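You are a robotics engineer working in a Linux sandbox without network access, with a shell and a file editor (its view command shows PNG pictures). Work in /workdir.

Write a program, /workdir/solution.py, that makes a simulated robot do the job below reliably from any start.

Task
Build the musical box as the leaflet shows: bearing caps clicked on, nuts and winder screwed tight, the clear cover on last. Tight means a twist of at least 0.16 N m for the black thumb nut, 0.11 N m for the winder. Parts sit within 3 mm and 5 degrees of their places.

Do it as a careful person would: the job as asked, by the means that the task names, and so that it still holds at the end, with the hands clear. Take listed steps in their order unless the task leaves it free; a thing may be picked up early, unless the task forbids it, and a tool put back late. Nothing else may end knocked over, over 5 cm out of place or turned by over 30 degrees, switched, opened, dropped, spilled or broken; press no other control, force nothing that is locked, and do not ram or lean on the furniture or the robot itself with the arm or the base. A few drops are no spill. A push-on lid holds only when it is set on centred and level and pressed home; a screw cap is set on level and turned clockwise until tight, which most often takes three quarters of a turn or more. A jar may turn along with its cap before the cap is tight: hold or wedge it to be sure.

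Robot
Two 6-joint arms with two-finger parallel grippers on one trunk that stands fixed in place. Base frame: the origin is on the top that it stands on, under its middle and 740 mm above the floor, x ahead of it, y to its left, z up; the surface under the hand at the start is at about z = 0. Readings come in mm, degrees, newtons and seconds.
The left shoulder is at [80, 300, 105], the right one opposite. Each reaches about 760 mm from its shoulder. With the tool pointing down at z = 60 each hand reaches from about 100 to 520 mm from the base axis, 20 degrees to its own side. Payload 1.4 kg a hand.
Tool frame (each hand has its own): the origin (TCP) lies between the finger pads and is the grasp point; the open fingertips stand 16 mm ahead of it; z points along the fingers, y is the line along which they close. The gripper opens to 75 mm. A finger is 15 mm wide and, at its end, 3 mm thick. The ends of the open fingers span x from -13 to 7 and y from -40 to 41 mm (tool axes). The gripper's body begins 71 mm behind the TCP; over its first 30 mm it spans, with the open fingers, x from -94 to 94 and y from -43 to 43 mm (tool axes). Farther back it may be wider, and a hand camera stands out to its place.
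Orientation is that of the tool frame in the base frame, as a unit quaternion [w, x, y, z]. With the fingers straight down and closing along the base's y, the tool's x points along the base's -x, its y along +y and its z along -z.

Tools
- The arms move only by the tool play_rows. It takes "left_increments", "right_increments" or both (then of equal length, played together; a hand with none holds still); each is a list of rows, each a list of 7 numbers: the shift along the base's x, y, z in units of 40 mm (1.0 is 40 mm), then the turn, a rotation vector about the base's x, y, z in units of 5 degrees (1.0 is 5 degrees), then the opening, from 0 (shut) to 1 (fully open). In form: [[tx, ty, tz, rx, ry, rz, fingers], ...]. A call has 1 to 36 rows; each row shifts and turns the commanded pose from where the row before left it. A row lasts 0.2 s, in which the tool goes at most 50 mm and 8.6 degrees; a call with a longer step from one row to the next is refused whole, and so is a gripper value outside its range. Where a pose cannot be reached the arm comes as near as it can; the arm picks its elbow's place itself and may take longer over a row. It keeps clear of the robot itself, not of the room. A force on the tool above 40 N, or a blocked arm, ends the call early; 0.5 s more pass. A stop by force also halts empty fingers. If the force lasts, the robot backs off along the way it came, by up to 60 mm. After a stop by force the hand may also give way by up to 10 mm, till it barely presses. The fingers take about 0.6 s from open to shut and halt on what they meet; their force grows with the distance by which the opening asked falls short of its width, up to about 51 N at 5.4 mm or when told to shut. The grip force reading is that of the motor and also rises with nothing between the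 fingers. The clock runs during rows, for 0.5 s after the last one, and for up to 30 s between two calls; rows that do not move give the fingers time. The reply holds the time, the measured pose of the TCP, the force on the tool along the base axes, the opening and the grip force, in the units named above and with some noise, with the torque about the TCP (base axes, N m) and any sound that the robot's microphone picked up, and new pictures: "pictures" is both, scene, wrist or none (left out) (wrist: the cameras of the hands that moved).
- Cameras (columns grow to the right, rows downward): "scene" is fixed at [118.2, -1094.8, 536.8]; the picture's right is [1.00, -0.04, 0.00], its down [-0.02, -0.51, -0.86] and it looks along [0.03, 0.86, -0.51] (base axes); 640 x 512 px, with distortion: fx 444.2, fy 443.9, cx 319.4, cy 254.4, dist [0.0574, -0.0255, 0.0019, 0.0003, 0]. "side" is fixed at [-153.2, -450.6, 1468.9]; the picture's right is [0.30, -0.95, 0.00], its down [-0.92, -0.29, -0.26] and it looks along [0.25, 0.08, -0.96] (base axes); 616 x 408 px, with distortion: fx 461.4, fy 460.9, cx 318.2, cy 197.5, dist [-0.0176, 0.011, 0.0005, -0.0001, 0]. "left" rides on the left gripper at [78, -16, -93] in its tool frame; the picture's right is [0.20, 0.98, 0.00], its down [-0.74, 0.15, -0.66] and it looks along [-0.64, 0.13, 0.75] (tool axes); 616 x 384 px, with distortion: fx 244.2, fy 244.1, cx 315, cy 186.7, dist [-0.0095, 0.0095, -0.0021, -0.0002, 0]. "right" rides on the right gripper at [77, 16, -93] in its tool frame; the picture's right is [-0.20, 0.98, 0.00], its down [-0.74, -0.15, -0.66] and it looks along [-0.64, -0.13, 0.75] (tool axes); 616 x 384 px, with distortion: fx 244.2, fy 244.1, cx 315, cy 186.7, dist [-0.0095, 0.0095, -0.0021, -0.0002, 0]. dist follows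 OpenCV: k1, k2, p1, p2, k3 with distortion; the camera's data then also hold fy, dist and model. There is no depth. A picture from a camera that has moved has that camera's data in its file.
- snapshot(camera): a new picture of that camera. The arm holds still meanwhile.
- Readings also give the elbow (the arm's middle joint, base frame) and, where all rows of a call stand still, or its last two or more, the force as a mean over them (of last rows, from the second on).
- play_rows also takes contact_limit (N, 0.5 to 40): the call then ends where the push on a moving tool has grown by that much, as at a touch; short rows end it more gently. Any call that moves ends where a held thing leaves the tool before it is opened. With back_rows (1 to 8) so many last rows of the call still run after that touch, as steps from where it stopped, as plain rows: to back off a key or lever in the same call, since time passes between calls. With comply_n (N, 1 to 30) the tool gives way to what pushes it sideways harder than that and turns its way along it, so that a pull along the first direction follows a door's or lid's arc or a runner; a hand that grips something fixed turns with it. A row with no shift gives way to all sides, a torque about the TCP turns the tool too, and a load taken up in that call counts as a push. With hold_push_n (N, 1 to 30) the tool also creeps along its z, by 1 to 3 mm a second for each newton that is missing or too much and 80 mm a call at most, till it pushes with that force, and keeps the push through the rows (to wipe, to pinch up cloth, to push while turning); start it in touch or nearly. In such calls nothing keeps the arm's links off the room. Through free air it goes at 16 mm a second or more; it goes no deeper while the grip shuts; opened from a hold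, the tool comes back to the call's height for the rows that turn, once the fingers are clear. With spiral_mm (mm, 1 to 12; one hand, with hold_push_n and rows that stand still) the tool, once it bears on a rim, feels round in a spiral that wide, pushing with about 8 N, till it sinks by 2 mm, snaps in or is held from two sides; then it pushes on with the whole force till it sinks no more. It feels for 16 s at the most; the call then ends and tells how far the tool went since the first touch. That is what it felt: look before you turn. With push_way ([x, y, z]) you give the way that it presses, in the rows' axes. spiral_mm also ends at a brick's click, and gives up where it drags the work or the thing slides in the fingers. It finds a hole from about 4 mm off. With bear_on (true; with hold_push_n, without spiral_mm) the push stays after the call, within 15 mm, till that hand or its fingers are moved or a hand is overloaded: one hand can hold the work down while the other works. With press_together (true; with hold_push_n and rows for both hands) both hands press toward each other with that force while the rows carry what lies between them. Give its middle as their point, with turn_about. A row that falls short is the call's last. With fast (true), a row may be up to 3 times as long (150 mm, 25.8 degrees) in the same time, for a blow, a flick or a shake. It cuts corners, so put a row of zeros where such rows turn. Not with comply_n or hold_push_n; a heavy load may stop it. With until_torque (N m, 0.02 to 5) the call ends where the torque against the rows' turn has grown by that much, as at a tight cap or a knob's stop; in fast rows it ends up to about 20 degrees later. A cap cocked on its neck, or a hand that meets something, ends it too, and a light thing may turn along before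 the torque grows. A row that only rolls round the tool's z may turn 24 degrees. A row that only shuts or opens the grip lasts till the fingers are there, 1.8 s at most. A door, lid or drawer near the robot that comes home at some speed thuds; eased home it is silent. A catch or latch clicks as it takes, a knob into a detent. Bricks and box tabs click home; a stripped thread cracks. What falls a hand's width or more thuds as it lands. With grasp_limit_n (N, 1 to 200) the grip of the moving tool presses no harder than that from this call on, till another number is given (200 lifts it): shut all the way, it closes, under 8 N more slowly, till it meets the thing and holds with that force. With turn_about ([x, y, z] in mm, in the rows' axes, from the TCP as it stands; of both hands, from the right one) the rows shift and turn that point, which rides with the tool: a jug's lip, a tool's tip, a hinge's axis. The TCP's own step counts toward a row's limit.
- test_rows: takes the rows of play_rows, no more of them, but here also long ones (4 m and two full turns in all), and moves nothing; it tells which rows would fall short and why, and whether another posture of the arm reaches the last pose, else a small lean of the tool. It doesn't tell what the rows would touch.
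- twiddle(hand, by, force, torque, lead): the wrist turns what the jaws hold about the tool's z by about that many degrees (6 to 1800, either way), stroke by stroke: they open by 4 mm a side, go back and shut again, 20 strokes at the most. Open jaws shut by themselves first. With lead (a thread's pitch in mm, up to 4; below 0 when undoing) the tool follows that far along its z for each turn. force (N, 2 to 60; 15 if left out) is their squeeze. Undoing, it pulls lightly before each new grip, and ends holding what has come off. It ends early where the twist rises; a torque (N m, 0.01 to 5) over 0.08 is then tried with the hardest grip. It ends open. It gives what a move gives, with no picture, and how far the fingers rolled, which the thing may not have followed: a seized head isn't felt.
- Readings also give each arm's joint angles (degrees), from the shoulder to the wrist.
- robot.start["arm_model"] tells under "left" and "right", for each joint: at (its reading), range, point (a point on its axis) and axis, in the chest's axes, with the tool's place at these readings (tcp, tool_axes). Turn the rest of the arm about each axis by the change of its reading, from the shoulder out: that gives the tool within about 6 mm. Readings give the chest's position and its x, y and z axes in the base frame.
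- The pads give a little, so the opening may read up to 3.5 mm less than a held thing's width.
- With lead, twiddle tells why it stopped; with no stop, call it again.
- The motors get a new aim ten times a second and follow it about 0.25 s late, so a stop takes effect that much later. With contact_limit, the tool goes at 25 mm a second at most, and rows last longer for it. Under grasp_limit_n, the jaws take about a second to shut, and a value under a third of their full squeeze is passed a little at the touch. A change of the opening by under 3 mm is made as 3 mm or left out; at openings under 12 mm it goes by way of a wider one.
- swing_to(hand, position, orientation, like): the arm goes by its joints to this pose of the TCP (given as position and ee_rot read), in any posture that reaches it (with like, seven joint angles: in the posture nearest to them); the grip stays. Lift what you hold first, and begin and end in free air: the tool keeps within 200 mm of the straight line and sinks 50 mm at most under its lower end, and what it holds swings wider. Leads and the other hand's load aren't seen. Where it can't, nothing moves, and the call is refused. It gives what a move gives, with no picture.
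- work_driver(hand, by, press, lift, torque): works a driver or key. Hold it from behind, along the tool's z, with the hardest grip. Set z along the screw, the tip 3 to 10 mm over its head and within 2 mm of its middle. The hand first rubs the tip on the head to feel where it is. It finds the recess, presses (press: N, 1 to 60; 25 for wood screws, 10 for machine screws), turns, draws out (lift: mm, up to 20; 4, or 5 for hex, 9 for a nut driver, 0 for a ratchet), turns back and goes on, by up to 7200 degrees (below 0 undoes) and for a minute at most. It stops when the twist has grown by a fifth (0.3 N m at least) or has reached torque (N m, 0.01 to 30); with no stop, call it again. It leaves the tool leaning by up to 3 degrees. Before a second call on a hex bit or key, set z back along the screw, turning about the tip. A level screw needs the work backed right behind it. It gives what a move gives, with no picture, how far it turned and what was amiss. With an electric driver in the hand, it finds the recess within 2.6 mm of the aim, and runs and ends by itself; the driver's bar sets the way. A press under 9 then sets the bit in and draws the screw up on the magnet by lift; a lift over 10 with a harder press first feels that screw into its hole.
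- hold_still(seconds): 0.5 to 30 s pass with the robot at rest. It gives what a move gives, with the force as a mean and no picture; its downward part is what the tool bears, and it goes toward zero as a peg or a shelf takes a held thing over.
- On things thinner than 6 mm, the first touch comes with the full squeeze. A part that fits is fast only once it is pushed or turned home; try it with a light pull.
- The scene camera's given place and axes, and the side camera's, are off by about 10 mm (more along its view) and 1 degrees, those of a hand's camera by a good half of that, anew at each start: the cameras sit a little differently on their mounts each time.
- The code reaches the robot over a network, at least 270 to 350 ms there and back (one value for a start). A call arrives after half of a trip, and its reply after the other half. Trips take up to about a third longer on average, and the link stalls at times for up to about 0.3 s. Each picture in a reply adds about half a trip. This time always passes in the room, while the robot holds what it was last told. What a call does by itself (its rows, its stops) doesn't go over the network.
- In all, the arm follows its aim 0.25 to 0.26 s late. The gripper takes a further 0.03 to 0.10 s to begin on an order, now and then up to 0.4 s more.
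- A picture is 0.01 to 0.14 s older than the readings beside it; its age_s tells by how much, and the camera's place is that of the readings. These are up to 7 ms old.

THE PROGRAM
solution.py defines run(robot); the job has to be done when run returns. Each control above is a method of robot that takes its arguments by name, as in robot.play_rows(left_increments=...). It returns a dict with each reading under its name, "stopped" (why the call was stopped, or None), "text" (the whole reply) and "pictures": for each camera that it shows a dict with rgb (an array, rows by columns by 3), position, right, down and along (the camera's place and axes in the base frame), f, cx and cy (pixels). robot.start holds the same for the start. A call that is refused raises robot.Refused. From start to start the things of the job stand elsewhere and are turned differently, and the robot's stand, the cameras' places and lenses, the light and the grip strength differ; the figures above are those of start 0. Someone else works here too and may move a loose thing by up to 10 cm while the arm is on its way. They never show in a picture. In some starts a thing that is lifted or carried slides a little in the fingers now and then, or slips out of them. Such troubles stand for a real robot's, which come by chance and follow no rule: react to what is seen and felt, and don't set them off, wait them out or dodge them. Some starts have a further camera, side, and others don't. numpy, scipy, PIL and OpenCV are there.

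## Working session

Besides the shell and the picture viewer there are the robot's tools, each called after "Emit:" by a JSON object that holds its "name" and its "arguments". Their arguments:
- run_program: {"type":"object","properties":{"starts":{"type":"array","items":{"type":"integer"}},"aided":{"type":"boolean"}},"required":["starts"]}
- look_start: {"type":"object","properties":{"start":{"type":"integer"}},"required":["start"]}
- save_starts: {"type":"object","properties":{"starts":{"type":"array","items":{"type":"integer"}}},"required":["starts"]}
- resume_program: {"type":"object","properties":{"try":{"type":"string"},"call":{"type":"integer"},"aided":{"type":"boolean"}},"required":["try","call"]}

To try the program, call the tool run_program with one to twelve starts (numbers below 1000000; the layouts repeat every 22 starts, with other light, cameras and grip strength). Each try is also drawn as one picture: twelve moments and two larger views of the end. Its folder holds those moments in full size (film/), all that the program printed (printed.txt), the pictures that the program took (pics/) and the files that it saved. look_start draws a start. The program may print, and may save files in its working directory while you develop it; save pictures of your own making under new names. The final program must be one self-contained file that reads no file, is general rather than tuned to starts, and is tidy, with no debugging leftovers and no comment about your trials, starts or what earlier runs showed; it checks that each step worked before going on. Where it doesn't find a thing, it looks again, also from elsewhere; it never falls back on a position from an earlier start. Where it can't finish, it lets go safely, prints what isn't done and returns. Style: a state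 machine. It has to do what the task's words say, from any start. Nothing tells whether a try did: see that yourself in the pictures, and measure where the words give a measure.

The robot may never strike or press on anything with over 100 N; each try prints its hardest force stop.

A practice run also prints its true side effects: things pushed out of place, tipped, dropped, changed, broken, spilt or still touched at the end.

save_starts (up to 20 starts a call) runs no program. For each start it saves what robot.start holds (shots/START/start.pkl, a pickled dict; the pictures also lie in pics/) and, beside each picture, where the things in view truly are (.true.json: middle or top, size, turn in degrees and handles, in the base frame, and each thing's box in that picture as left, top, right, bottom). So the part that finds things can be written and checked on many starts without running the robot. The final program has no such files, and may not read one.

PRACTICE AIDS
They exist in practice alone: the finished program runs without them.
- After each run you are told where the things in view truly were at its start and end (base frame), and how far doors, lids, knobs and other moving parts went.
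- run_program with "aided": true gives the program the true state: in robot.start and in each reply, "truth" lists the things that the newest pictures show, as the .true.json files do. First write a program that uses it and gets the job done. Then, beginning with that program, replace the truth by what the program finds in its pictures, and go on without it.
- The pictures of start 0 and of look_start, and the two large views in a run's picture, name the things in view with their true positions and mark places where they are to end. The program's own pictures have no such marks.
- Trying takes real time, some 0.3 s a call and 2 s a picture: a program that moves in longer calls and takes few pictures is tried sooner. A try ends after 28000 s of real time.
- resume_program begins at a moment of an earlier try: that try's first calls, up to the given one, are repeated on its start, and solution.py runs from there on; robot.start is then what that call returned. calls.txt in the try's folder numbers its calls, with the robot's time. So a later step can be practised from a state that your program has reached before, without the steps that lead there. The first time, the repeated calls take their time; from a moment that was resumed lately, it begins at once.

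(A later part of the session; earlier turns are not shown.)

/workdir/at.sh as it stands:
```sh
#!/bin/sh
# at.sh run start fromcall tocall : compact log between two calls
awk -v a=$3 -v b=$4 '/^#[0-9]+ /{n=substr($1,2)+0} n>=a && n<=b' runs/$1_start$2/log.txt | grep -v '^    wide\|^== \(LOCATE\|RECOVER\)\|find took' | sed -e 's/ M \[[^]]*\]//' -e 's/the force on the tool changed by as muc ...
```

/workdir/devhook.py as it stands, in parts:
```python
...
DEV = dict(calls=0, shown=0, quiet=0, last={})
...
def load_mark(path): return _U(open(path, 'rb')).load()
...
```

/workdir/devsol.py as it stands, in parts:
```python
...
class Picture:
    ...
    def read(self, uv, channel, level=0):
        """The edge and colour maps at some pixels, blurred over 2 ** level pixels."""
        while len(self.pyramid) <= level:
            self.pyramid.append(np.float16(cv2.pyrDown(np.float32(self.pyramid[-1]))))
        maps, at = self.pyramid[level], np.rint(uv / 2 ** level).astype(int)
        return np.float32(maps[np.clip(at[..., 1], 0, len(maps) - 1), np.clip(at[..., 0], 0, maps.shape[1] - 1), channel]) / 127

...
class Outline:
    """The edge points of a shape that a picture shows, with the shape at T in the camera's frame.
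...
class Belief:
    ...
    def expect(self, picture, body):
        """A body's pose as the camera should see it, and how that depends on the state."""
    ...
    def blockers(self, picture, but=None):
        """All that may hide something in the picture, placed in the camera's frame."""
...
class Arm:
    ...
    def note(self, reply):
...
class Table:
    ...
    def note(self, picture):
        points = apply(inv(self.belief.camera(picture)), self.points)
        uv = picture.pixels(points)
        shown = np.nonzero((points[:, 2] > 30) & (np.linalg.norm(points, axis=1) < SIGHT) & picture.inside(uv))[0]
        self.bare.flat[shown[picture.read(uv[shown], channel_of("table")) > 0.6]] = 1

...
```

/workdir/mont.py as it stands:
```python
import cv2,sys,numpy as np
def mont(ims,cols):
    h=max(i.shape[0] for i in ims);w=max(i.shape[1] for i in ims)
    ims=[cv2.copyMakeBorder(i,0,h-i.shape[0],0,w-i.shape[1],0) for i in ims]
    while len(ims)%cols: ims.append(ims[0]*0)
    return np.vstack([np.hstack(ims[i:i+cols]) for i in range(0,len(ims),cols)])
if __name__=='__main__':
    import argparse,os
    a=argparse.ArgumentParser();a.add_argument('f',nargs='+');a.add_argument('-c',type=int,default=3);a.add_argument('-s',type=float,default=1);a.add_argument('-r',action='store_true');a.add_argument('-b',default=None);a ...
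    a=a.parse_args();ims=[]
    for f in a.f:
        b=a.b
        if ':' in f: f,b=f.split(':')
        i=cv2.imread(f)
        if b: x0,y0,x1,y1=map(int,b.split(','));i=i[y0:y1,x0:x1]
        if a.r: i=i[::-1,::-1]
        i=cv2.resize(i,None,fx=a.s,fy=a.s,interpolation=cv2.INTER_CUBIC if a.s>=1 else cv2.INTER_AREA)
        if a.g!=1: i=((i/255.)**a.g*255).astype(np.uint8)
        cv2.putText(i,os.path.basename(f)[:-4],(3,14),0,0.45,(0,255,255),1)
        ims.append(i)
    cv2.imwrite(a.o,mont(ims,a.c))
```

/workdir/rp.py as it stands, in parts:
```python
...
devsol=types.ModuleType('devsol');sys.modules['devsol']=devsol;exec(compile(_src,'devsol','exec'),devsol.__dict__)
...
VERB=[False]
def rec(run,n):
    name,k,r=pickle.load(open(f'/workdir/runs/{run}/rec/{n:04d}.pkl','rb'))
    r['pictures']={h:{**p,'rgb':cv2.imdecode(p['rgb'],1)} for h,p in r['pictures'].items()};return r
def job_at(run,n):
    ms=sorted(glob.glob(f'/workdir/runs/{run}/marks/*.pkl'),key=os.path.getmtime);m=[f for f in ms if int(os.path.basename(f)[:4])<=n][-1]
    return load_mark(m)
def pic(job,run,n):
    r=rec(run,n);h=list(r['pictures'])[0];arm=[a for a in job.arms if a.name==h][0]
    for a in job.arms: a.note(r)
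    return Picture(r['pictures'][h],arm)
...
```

```bash
cd /workdir; for f in runs/01[2-7]_start*/log.txt; do awk -v f=$(echo $f | cut -d/ -f2) '/^== /{st=$3} /spira=/{l=$0; sub(/ n2 .*push_=\[0, 0, -1\]/,"",l); sub(/-> p.*gap [0-9.]* [0-9.]*/,"",l); sub(/STOP row 2 \([a-z]* hand\):/,"",l); sub(/the comm.*went since/,"",l); print f, st, prev, l; getline; print "      ->", $0} /^      off/{prev=$0}' $f; done | sed -e 's/  */ /g' | paste - - | cut -c1-230; cat shots/0/pics/000_side.true.json | head -c 900
```

```text
015_start2 barrel off [ 1.63 -1.79 31.19] tilt 0.9 #34 t140 r it sank and bears again, or is held from two sides; the com the right tool went since the first touch: [-0.1, 1.7, -30.6]	 -> off [0.56 0.33 0.59] tilt 0.9
015_start5 winder off [-0.78 0.34 11.77] tilt 0.2 #100 t308 l it sank and bears again, or is held from two sides; the first touch: [1.0, -1.2, -6.4]	 -> off [ 0.5 -0.89 5.32] tilt 0.4
017_start23 comb off [-0.28 0.65 20.29] tilt 0.3 #134 t362 l it sank and bears again, or is held from two sides; the first touch: [1.9, -0.8, -12.1]	 -> off [ 0.97 -0.15 8.6 ] tilt 0.8
017_start24 cylinder off [ 1.87 -0.21 17.38] tilt 0.6 #38 t139 r it sank and bears again, or is held from two sides; the com the right tool went since the first touch: [-1.1, -1.5, -16.1]	 -> off [ 0.96 -3.22 1.97] tilt 8.4
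017_start24 comb off [-0.12 -0.09 20.21] tilt 0.2 #144 t375 r the right tool went since the first touch: [-0.5, -0.2, -0.9]	 -> off [-1.9 0.44 18.5 ] tilt 0.3
017_start24 comb off [-1.93 0.16 18.98] tilt 0.6 #146 t394 r the right tool went since the first touch: [-0.2, -0.1, -0.5]	 -> off [-1.34 -0.08 18.61] tilt 1.2
017_start24 comb off [-0.7 -0.88 20.05] tilt 0.2 #154 t423 r the right tool went since the first touch: [-1.2, -0.5, 0.1]	 -> off [-3.42 -0.2 19.48] tilt 1.7
017_start24 bar off [-0.59 -1.31 13.24] tilt 0.3 #189 t519 r the right tool went since the first touch: [-0.6, 0.3, -0.4]	 -> off [-2.84 -0.28 12.19] tilt 0.5
017_start24 bar off [-0.2 -0.42 13.82] tilt 0.1 #196 t548 r the right tool went since the first touch: [-1.9, -0.1, 0.1]	 -> off [-3. -0.01 12.33] tilt 0.4
017_start24 bar off [-2.77 -0.18 12.66] tilt 0.6 #198 t566 r the right tool went since the first touch: [-1.5, -0.2, 0.0]	 -> off [-3.89 -0.69 12.4 ] tilt 0.3
017_start24 barrel off [-0.95 1.3 23.23] tilt 1.1 #358 t1067 r it sank and bears again, or is held from two sides; the com the right tool went since the first touch: [-0.6, 0.3, -21.8]	 -> off [ 0.01 0.79 -0.07] tilt 1.0
017_start24 winder off [-0.71 -0.34 7.63] tilt 0.2 #386 t1145 l the left tool went since the first touch: [-0.1, 0.0, -1.4]	 -> off [-1.56 -0.91 1.05] tilt 0.6
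017_start24 wheel off [-0.42 -0.38 23.54] tilt 0.3 #481 t1354 r it sank and bears again, or is held from two sides; the com the right tool went since the first touch: [-0.5, 2.1, -22.1]	 -> off [-0.62 1.87 1.15] tilt 0.7
017_start25 cap off [-1.81 -1.39 12.71] tilt 1.0 #87 t232 l it sank and bears again, or is held from two sides; the first touch: [0.8, 10.9, -34.4]	 -> off [ -1.09 9.24 -21.24] tilt 2.5
017_start25 comb off [ 0.4 -0.13 20.92] tilt 0.1 #220 t554 l the left tool went since the first touch: [-0.1, 1.2, 0.5] | stops so far: 4, the hardest at 46 N	 -> off [ 0.17 1.11 21.31] tilt 0.6
017_start25 comb off [ 0.28 0.45 21.07] tilt 0.3 #226 t580 l the left tool went since the first touch: [0.0, -0.7, 0.3] | stops so far: 4, the hardest at 46 N	 -> off [-0.62 -1.39 20.99] tilt 1.0
017_start25 bar off [-0.28 -0.31 16. ] tilt 0.2 #292 t720 l the left tool went since the first touch: [0.1, -0.2, -0.4] | stops so far: 4, the hardest at 46 N	 -> off [-0.34 -0.58 15.11] tilt 1.0
017_start25 bar off [ 0.05 -0.27 16.15] tilt 0.5 #297 t745 l the left tool went since the first touch: [-0.5, 1.1, -0.3] | stops so far: 4, the hardest at 46 N	 -> off [-0.22 1.2 15.33] tilt 0.6
017_start25 bar off [ 0.27 -0.7 16.58] tilt 0.4 #305 t773 l the left tool went since the first touch: [-1.1, 0.2, -0.4] | stops so far: 4, the hardest at 46 N	 -> off [-0.94 -0.31 15.9 ] tilt 0.2
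017_start25 bar off [-0.27 -0.06 16.25] tilt 0.1 #312 t801 l the left tool went since the first touch: [-0.5, -0.1, -0.1] | stops so far: 4, the hardest at 46 N	 -> off [-0.25 0.21 15.51] tilt 0.6
017_start25 bar off [ 0.13 0.64 16.61] tilt 0.0 #320 t830 l the left tool went since the first touch: [0.4, -1.3, 0.6] | stops so far: 4, the hardest at 46 N	 -> off [-0.33 -1.64 16.45] tilt 1.2
017_start25 bar off [-0.44 -0.04 16.89] tilt 0.2 #327 t857 l the left tool went since the first touch: [0.8, -0.6, -0.4] | stops so far: 4, the hardest at 46 N	 -> off [-0.28 -1.46 15.8 ] tilt 1.3
017_start25 bar off [-0.36 0.62 16.99] tilt 0.1 #332 t882 l the left tool went since the first touch: [-0.4, -0.8, -0.2] | stops so far: 4, the hardest at 46 N	 -> off [-0.61 0.16 16.43] tilt 0.7
017_start25 bar off [-0.32 0.21 17.04] tilt 0.2 #338 t909 l the left tool went since the first touch: [0.9, 0.0, -0.9] | stops so far: 4, the hardest at 46 N	 -> off [ 0.05 -0.33 16.01] tilt 0.6
017_start25 bar off [-0.28 0.85 16.78] tilt 0.3 #351 t947 l the left tool went since the first touch: [0.4, 0.3, -0.1] | stops so far: 4, the hardest at 46 N	 -> off [ 0.12 0.53 15.78] tilt 0.3
017_start27 cap off [ 0.44 2.57 14.29] tilt 0.5 #150 t387 r the right tool went since the first touch: [-1.8, 0.9, -3.4]	 -> off [-1.73 2.85 10.67] tilt 1.5
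017_start27 cap off [-1.65 3.79 11.16] tilt 1.4 #152 t405 r it sank and bears again, or is held from two sides; the com the right tool went since the first touch: [1.7, -2.3, -12.2]	 -> off [ 0.43 2.48 -1.2 ] tilt 2.0
017_start30 cap off [ 0.3 2.97 15.25] tilt 1.3 #116 t295 r the right tool went since the first touch: [-4.5, -0.5, -5.1]	 -> off [-3.87 2.57 11.26] tilt 3.9
017_start30 cap off [-3.41 4.58 11.34] tilt 4.8 #118 t314 r the right tool went since the first touch: [-0.1, -0.5, -0.3]	 -> off [-3.63 3.9 10.48] tilt 7.4
017_start30 cap off [-4.24 0.79 13.35] tilt 0.6 #126 t343 r the right tool went since the first touch: [-0.6, 0.4, -0.6]	 -> off [-4.45 1.7 12.16] tilt 2.4
{"time_s": 0.0, "things": [{"name": "pinned cylinder", "centre": [12.0, -473.0, 15.0], "size": [139.0, 34.0, 34.0], "yaw": -144.0, "tilt": 2, "foot_top_z": [-3.0, 34.0], "box": [330, 250, 352, 293]}, {"name": "steel comb", "centre": [375.0, -400.0, 17.0], "size": [100.0, 54.0, 6.0], "yaw": -90.0, "tilt": 0, "foot_top_z": [14.0, 20.0], "box": [335, 147, 368, 171]}, {"name": "copper clamp bar", "centre": [436.0, -400.0, 16.0], "size": [92.0, 18.0, 4.0], "yaw": -90.0, "tilt": 0, "foot_top_z": [14.0, 18.0], "box": [343, 137, 371, 149]}, {"name": "spring barrel", "centre": [143.0, -504.0, 11.0], "size": [41.0, 41.0, 21.0], "yaw": 92.0, "tilt": 0, "foot_top_z": [0.0, 21.0], "box": [356, 228, 369, 242]}, {"name": "governor wheel", "centre": [359.0, -519.0, 9.0], "size": [32.0, 32.0, 18.0], "yaw": 63.0, "tilt": 0, "foot_top_z": [0.0, 18.0], "box": [380, 170, 389, 180]}, {"name": "air brake", "ce
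```

```bash
cd /workdir; W=200 ./at.sh 017 24 161 208 | grep -v '^#1[6-7]' | head -120
```

```text
 meas comb sup 0.59 share 1.00 surp 2.2 [0.98 0.97 0.72] [0.27 -1.09 0.43 -0.73 -0.23 0.39]
== PLAN comb [call 162, setbacks 2]
 leg left 5 last part at [132.75 -17.31 0.03] cpu 0.1
== GRASP comb [call 163, setbacks 2]
 meas comb sup 0.67 share 1.00 surp 2.1 [0.96 1. 0.74] [0.78 -1.11 0.67 0.66 -0.53 -0.1]
 meas winder sup 0.57 share 0.86 surp 0.5 [0.91 1. 0.91] [-0.38 -0.22 -1.12 0.07 0.82 -0.16]
 meas comb sup 0.69 share 1.00 surp 4.7 [0.95 0.99 0.67] [-1.58 0.3 0.41 0.1 -0.17 -0.16]
 feel [95.39 -15.34 -0.23] 0
 meas comb sup 0.70 share 1.00 surp 1.1 [0.93 0.99 0.66] [-0.2 0.19 0.22 0.01 -0.16 -0.01]
 meas comb sup 0.62 share 0.94 surp 1.0 [0.94 0.94 0.84] [0.06 0.21 0.8 0.14 -0.06 -0.06]
== PLAN comb [call 171, setbacks 2]
 leg left * last part at [133.2 -17.92 28.1] cpu 0.0
== INSERT comb [call 171, setbacks 2]
 off [-0.5 2.44 34.89] tilt 0.3
 meas comb sup 0.62 share 0.94 surp 1.3 [0.94 0.95 0.13] [0.06 0.35 0.24 0.15 0.34 0.12]
 meas base sup 0.70 share 0.16 surp 1.3 [] [-0.18 -0.27 0.08 -0.2 -0.09 -0.15]
 off [0.34 -1.75 27.69] tilt 0.1
 meas comb sup 0.62 share 0.95 surp 0.6 [0.94 0.99 0.13] [0.01 0.15 0.21 -0.06 0.08 0.05]
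 meas base sup 0.73 share 0.15 surp 2.2 [] [-0.41 -0.41 0.03 -0.04 0.01 -0.05]
 off [0.28 0. 23.14] tilt 0.2
 off [0.89 0.23 17.15] tilt 0.3
 off [0.4 0.14 13.27] tilt 0.2
== VERIFY comb [call 178, setbacks 2]
 meas base sup 0.66 share 0.30 surp 2.8 [] [0.96 0.57 0.13 0.03 0.1 0.04]
 insp comb sup 0.55 share 0.92 surp 1.1 [0.98 0.97 0.] [-0.07 -0.1 1.25 1.45 2.06 0.56]
 SITS True [-0.07 -0.1 1.25] tilt 2.5
== NEXT_STEP bar [call 178, setbacks 2]
== PLAN bar [call 178, setbacks 0]
 leg right 5 last part at [356.37 -174.43 13.7] cpu 0.0
== GRASP bar [call 178, setbacks 0]
#180 t485 r n20 [185.1 287. -108.7 8.4 -1.4 148.5] pic -> p [359.2, -178.1, 63.5] F [0.4, 0.1, 0.1] gap 31.3 0.1 
 meas bar sup 0.74 share 0.96 surp 0.6 [0.92 1. 0.58] [-0.42 -0.1 -0.11 0.3 -0.29 -0.28]
 meas comb rest sup 0.68 share 0.75 surp 3.1 [0.85 0.93 0.83] [-1.3 0.9 -1.64 0.88 -0.24 -0.33]
 meas nut sup 0.80 share 0.68 surp 1.0 [0.82 1. 0.91] [0.93 -1.4 0.91 -0.06 -0.09 -0.39]
 meas nut sup 0.00 share 0.00 surp 0.0 [0. 0. 0.] [0. 0. 0. 0. 0. 0.]
 meas cover sup 0.72 share 0.24 surp 1.3 [0.62 0.95 0.66] [0.92 -2.24 -0.56 -0.02 0.09 0.34]
#181 t487 r n3 [2.2 0.2 -22.1 0.5 -0.1 -0.2] pic -> p [362.4, -178.7, 41.1] F [-1.2, -0.9, -0.6] gap 31.3 0.0 
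 meas bar sup 0.74 share 0.96 surp 2.0 [0.93 1. 0.48] [0.05 -0.46 -0.39 0.12 -0.26 -0.11]
#182 t489 r n4 [-1.1 0.6 -10.4 0.4 -0.6 -0.1] conta=5.0 -> p [362.4, -178.4, 29.0] F [0.0, 0.2, 0.0] gap 31.3 0.0 
#183 t490 r n1 [0. 0. 0. 0. 0. 0.] -> p [362.2, -177.5, 28.5] F [-0.3, -0.4, -0.3] gap 16.8 52.0 
#184 t492 r n4 [0.3 -0.2 30. 0. 0. 0.] pic -> p [363.3, -177.5, 57.3] F [-0.3, -0.5, -0.9] gap 16.8 52.0 
 meas bar sup 0.70 share 0.68 surp 1.7 [0.91 0.99 0.7] [0.48 0.93 0.1 0.28 -0.92 0.22]
== PLAN bar [call 184, setbacks 0]
 leg right * last part at [358.08 -172.63 41.97] cpu 0.0
== INSERT bar [call 184, setbacks 0]
#185 t496 r n9 [-121.2 207.2 50.1 -0.6 -1.5 -3.1] pic -> p [244.2, 30.6, 111.0] F [-0.2, -1.2, -0.6] gap 16.8 52.8 
 off [2.2 0.87 32.88] tilt 0.3
 meas bar sup 0.77 share 0.68 surp 0.9 [0.85 1. 0.77] [0.08 -0.1 -0.59 -0.06 -0.29 -0.01]
 meas base sup 0.65 share 0.22 surp 3.1 [] [0.85 -1.79 -0.07 -0. -0.06 0.07]
#186 t498 r n4 [-1.5 -2. -12.9 -0.3 0.2 -0.3] conta=8.0 pic -> p [242.0, 28.1, 96.2] F [-0.4, 0.6, -0.2] gap 16.8 51.8 
 off [-0.55 -0.68 17.77] tilt 0.2
 meas bar sup 0.71 share 0.68 surp 0.7 [0.88 1. 0.] [0.03 0.34 -0.21 -0.3 -0.3 0.09]
 meas base sup 0.68 share 0.19 surp 1.0 [] [-0.03 -0.07 0.25 0.11 -0.06 0.05]
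#187 t500 r n2 [0.6 0.1 0.1 0.6 0.1 0.4] -> p [242.5, 28.0, 96.0] F [0.4, 0.6, -0.4] gap 16.8 52.0 
 off [0.05 -0.28 17.38] tilt 0.2
#188 t502 r n5 [-0. 0.4 -7.7 0.1 0.2 -0.2] conta=6.0 -> p [241.8, 27.0, 91.8] F [-0.5, 0.1, 0.1] gap 16.8 52.0 STOP row 5 (right hand): contact
 off [-0.59 -1.31 13.24] tilt 0.3
#189 t519 r n2 [0. 0. 0. 0. 0. 0.] hold_=6.0 spira=3 push_=[0, 0, -1] -> p [239.4, 28.1, 90.8] F [0.3, 0.6, 7.0] gap 16.8 51.9 the right tool went since the first touch: [-0.6, 0.3, -0.4]
 off [-2.84 -0.28 12.19] tilt 0.5
!! SETBACK it does not go in @ insert < insert
#190 t521 r n5 [0.4 -0.4 30. 0. 0. 0.] -> p [239.3, 29.2, 117.5] F [0.6, 0.0, 0.4] gap 16.8 52.4 
== PLAN bar [call 190, setbacks 1]
 leg right * last part at [230.97 37.07 97.1] cpu 0.5
== INSERT bar [call 190, setbacks 1]
#191 t523 r n2 [3.3 -0.7 -9.1 -0.2 0.2 0.1] pic -> p [242.6, 29.3, 108.5] F [0.4, -0.3, -0.4] gap 16.8 52.0 
 off [0.18 0.87 29.8] tilt 0.3
 meas bar sup 0.74 share 0.68 surp 1.1 [0.86 1. 0.67] [0.07 0.03 0.12 1.22 -0.2 0.06]
 meas base sup 0.67 share 0.18 surp 1.7 [] [0.1 -0.61 -0.21 0.07 0.02 0.02]
#192 t525 r n4 [-0. -1. -10.2 -1.5 0.3 0.1] conta=8.0 pic -> p [241.5, 28.4, 98.1] F [-0.5, -1.3, -0.4] gap 16.8 52.1 
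 off [-1.04 0.1 19.49] tilt 0.2
 meas bar sup 0.72 share 0.68 surp 0.6 [0.87 1. 0.08] [0.05 0.06 0.18 0.29 -0.15 0.07]
 meas base sup 0.67 share 0.17 surp 3.5 [] [-0.68 0.4 0.32 0.12 -0.02 0.13]
#193 t527 r n2 [0.5 0.1 -1.7 -0.3 -0.1 -0.1] -> p [241.4, 28.4, 95.9] F [-0.3, 0.4, -0.3] gap 16.8 52.2 
 off [-0.55 -0.13 17.21] tilt 0.1
#194 t528 r n2 [0.6 0.1 0.5 0.1 0. -0.2] -> p [242.5, 28.5, 97.1] F [-0.5, -1.0, -0.5] gap 16.8 52.1 
 off [0.55 -0.04 18.4] tilt 0.1
#195 t530 r n6 [-0.6 0.1 -8.7 0.1 0. -0.1] conta=6.0 -> p [241.7, 28.2, 92.5] F [-0.8, -0.9, -0.3] gap 16.8 52.1 STOP row 5 (right hand): contact
 off [-0.2 -0.42 13.82] tilt 0.1
#196 t548 r n2 [0. 0. 0. 0. 0. 0.] hold_=6.0 spira=3 push_=[0, 0, -1] -> p [238.8, 28.6, 91.0] F [0.7, -0.6, 5.5] gap 16.8 52.5 the right tool went since the first touch: [-1.9, -0.1, 0.1]
 off [-3. -0.01 12.33] tilt 0.4
#197 t549 r n7 [-0.2 0.2 -15.3 0. -0. 0.] conta=6.0 -> p [239.0, 28.4, 91.3] F [-1.3, -1.8, -0.3] gap 16.8 52.2 STOP row 2 (right hand): contact
 off [-2.77 -0.18 12.66] tilt 0.6
#198 t566 r n2 [0. 0. 0. 0. 0. 0.] hold_=6.0 spira=3 push_=[0, 0, -1] -> p [237.9, 28.0, 91.1] F [1.4, 1.6, 9.2] gap 16.8 51.4 the right tool went since the first touch: [-1.5, -0.2, 0.0]
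 off [-3.89 -0.69 12.4] tilt 0.3
!! SETBACK it does not go in @ insert < insert
#199 t568 r n5 [0.4 -0.4 30. 0. 0. 0.] -> p [237.7, 28.5, 116.8] F [-0.7, -1.2, -1.8] gap 16.8 51.9 
== PLAN bar [call 199, setbacks 2]
#201 test 23 left hand would fall short: row 11, 12, 13, 14, 15, 16, 17, 18, 19, 20, 21, 22, 23 (row 11: the arm would meet the other arm; short by 21.0 mm and 6.0 degrees; another posture of the arm 
 leg right * [100. -48. 0.] part at [229.8 35.97 96.33] cpu 0.5
== SET_DOWN bar [call 201, setbacks 2]
#204 t573 r n7 [-130.9 -83.2 -73.8 -0.2 1.4 -19.9] pic -> p [107.2, -54.1, 43.6] F [-0.1, -0.8, -0.7] gap 16.8 52.1 
 meas bar sup 0.74 share 0.68 surp 0.9 [0.9 1. 0.74] [-0.03 -0.22 0.08 0.94 -0.09 -0.07]
#205 t575 r n3 [-0.2 0.7 -16.4 -1.1 0.1 -0.3] -> p [107.0, -53.3, 27.4] F [0.0, -0.6, -0.5] gap 16.8 51.8 
#206 t577 r n8 [-0.2 0.1 -12.2 0.3 -0.1 0.3] conta=4.0 -> p [106.7, -54.2, 21.0] F [-0.3, -0.3, 0.0] gap 16.8 52.5 STOP row 6 (right hand): contact
#207 t578 r n2 [0. 0. 0. 0. 0. 0.] -> p [107.1, -53.9, 21.1] F [-0.1, -0.8, 0.7] gap 27.8 0.1 
#208 t580 r n3 [0.5 -0.3 30. -0. 0. 0.] pic -> p [106.8, -54.0, 50.1] F [0.3, 0.3, -1.4] gap 27.8 0.1 
 meas bar sup 0.78 share 1.00 surp 0.6 [0.94 1. 0.59] [-0.44 -1.7 0.43 0.01 0.02 -0.23]
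== PLAN bar [call 208, setbacks 2]
```

```bash
cd /workdir; cat >> rp.py <<'E'
class Stop(BaseException): pass
class Replay:
    """Feeds recorded replies; raises Stop after the picture of call `until` was used."""
    Refused=type('Refused',(Exception,),{})
    def __init__(s,run,n,until): s.run,s.n,s.until=run,n,until
    def test_rows(s,**k): return {'text':''}
    def play_rows(s,**k):
        if s.n>=s.until: raise Stop
        s.n+=1
        while not os.path.exists(f'/workdir/runs/{s.run}/rec/{s.n:04d}.pkl'): s.n+=1
        devsol.DEV['calls']=s.n;return rec(s.run,s.n)
def replay(run,frm,until):
    ms=sorted(glob.glob(f'/workdir/runs/{run}/marks/*.pkl'),key=os.path.getmtime);m=[f for f in ms if int(os.path.basename(f)[:4])<=frm][-1]
    job=load_mark(m);name=os.path.basename(m)[:-4];n=int(name[:4]);R=Replay(run,n,until);devsol.mark=lambda *a:None
    k=n
    while k>0 and not os.path.exists(f'/workdir/runs/{run}/rec/{k:04d}.pkl'): k-=1
    for a in job.arms:
        a.robot=R
        if k: a.note(rec(run,k))
    try: job.run(State[name[5:].upper()])
    except Stop: pass
    return job
def overlay(p,B,sc=2,only=None):
    im=cv2.resize(p.rgb[:,:,::-1],None,fx=sc,fy=sc,interpolation=cv2.INTER_CUBIC);im=((im/255.)**.8*255).astype(np.uint8)
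    for b in B.bodies:
        if b.T is not None and b.name!='leaflet' and (only is None or b.name in only):
            T,H=B.expect(p,b)
            for u,v in (Outline(p,b.shape,T,B.blockers(p,b)).uv+.5)*sc: cv2.circle(im,(int(u),int(v)),0,(255,0,255) if b is B.base else (0,0,255) if b.holder else (255,255,0),-1)
    return im
E
python - <<'E'
exec(open('/workdir/rp.py').read())
run='017_start24';VERB[0]=True
job=replay(run,184,186);B=job.belief;p=pic(job,run,186)
im=overlay(p,B,3)
cv2.imwrite('/workdir/v/a.png',im[:,200:1700])
for a in job.arms: print(a.name,B.x[a.slot])
print([(b.name,round(float(B.x[b.scale][0]*1000),1)) for b in B.bodies])
E
```

```text
== INSERT bar  [call 0, setbacks 0, cpu 2, rss 131]
      off [ 2.2   0.87 32.88] tilt 0.3
    meas bar sup 0.77 share 0.68 surp 0.9 [0.85 1.   0.77] [ 0.08 -0.1  -0.59 -0.06 -0.29 -0.01]
    wide bar sup 0.76 share 0.68 surp 0.6 [] [ 0.16  0.3  -1.1   0.07 -0.92  0.02]
    meas base sup 0.65 share 0.22 surp 3.1 [] [ 0.85 -1.79 -0.07 -0.   -0.06  0.07]
      off [-0.55 -0.68 17.77] tilt 0.2
    meas bar sup 0.71 share 0.68 surp 0.7 [0.88 1.   0.  ] [ 0.03  0.34 -0.21 -0.3  -0.3   0.09]
    wide bar sup 0.71 share 0.68 surp 0.7 [] [ 0.11  0.81 -0.84 -0.02 -1.3   0.21]
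    meas base sup 0.68 share 0.19 surp 1.0 [] [-0.03 -0.07  0.25  0.11 -0.06  0.05]
      off [-0.47 -0.25 17.52] tilt 0.6
right [ 0.14 -0.02  0.   -1.04 -0.06  0.39  0.73 -0.03  0.9   4.02  0.81 -4.55 -0.34 -0.05  0.17 -1.49  0.55 -0.11 -0.1   0.12  0.09 -6.81  0.18 -2.76 -0.14 -1.12 -0.01]
left [-0.48  0.65  0.19  0.77 -0.86 -0.76  0.23  0.14  0.05  4.    1.18 -8.59  0.13  0.17 -0.21 -0.01 -0.01  0.01  0.    0.   -0.    0.26  0.94  0.46  0.09 -0.98  0.01]
[('base', -2.2), ('leaflet', 0.0), ('comb rest', -3.3), ('cylinder rest', -0.4), ('cylinder', 2.6), ('cap', 6.6), ('cap', 5.6), ('comb', 4.0), ('bar', -0.7), ('nut', -1.9), ('nut', 12.8), ('barrel', 15.3), ('winder', 22.6), ('brake', 13.2), ('wheel', -0.5), ('cover', -0.8)]
```

View /workdir/v/a.png

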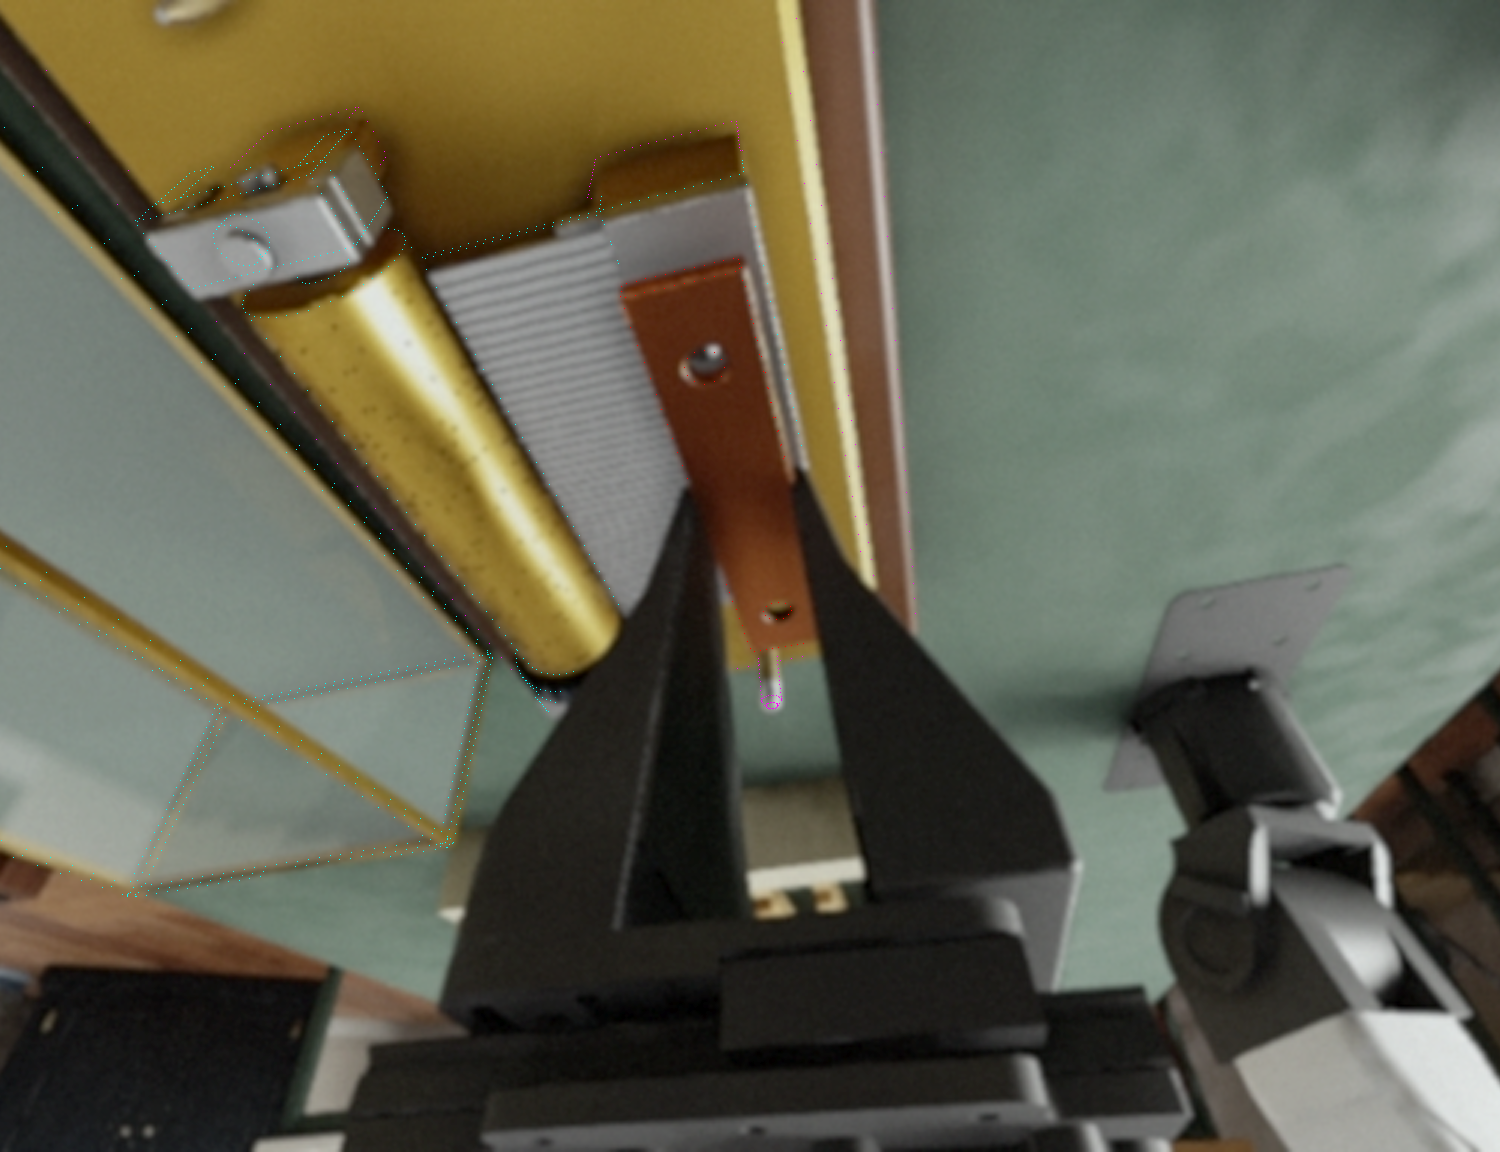

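```bash
cd /workdir; cat >> rp.py <<'E'
def zoom(p,B,box,sc=6,only=None):
    x0,y0,x1,y1=box
    im=cv2.resize(p.rgb[y0:y1,x0:x1,::-1],None,fx=sc,fy=sc,interpolation=cv2.INTER_CUBIC);im=((im/255.)**.8*255).astype(np.uint8)
    for b in B.bodies:
        if b.T is not None and b.name!='leaflet' and (only is None or b.name in only):
            T,H=B.expect(p,b)
            for u,v in (Outline(p,b.shape,T,B.blockers(p,b)).uv+.5-(x0,y0))*sc: cv2.circle(im,(int(u),int(v)),1,(255,0,255) if b is B.base else (0,255,0) if b.holder else (255,255,0),-1)
    return im
E
python - <<'E'
exec(open('/workdir/rp.py').read())
run='017_start24'
job=replay(run,184,186);B=job.belief;p=pic(job,run,186)
cv2.imwrite('/workdir/v/a.png',zoom(p,B,(100,0,370,160),5))
E
```

```text
(no output)
```

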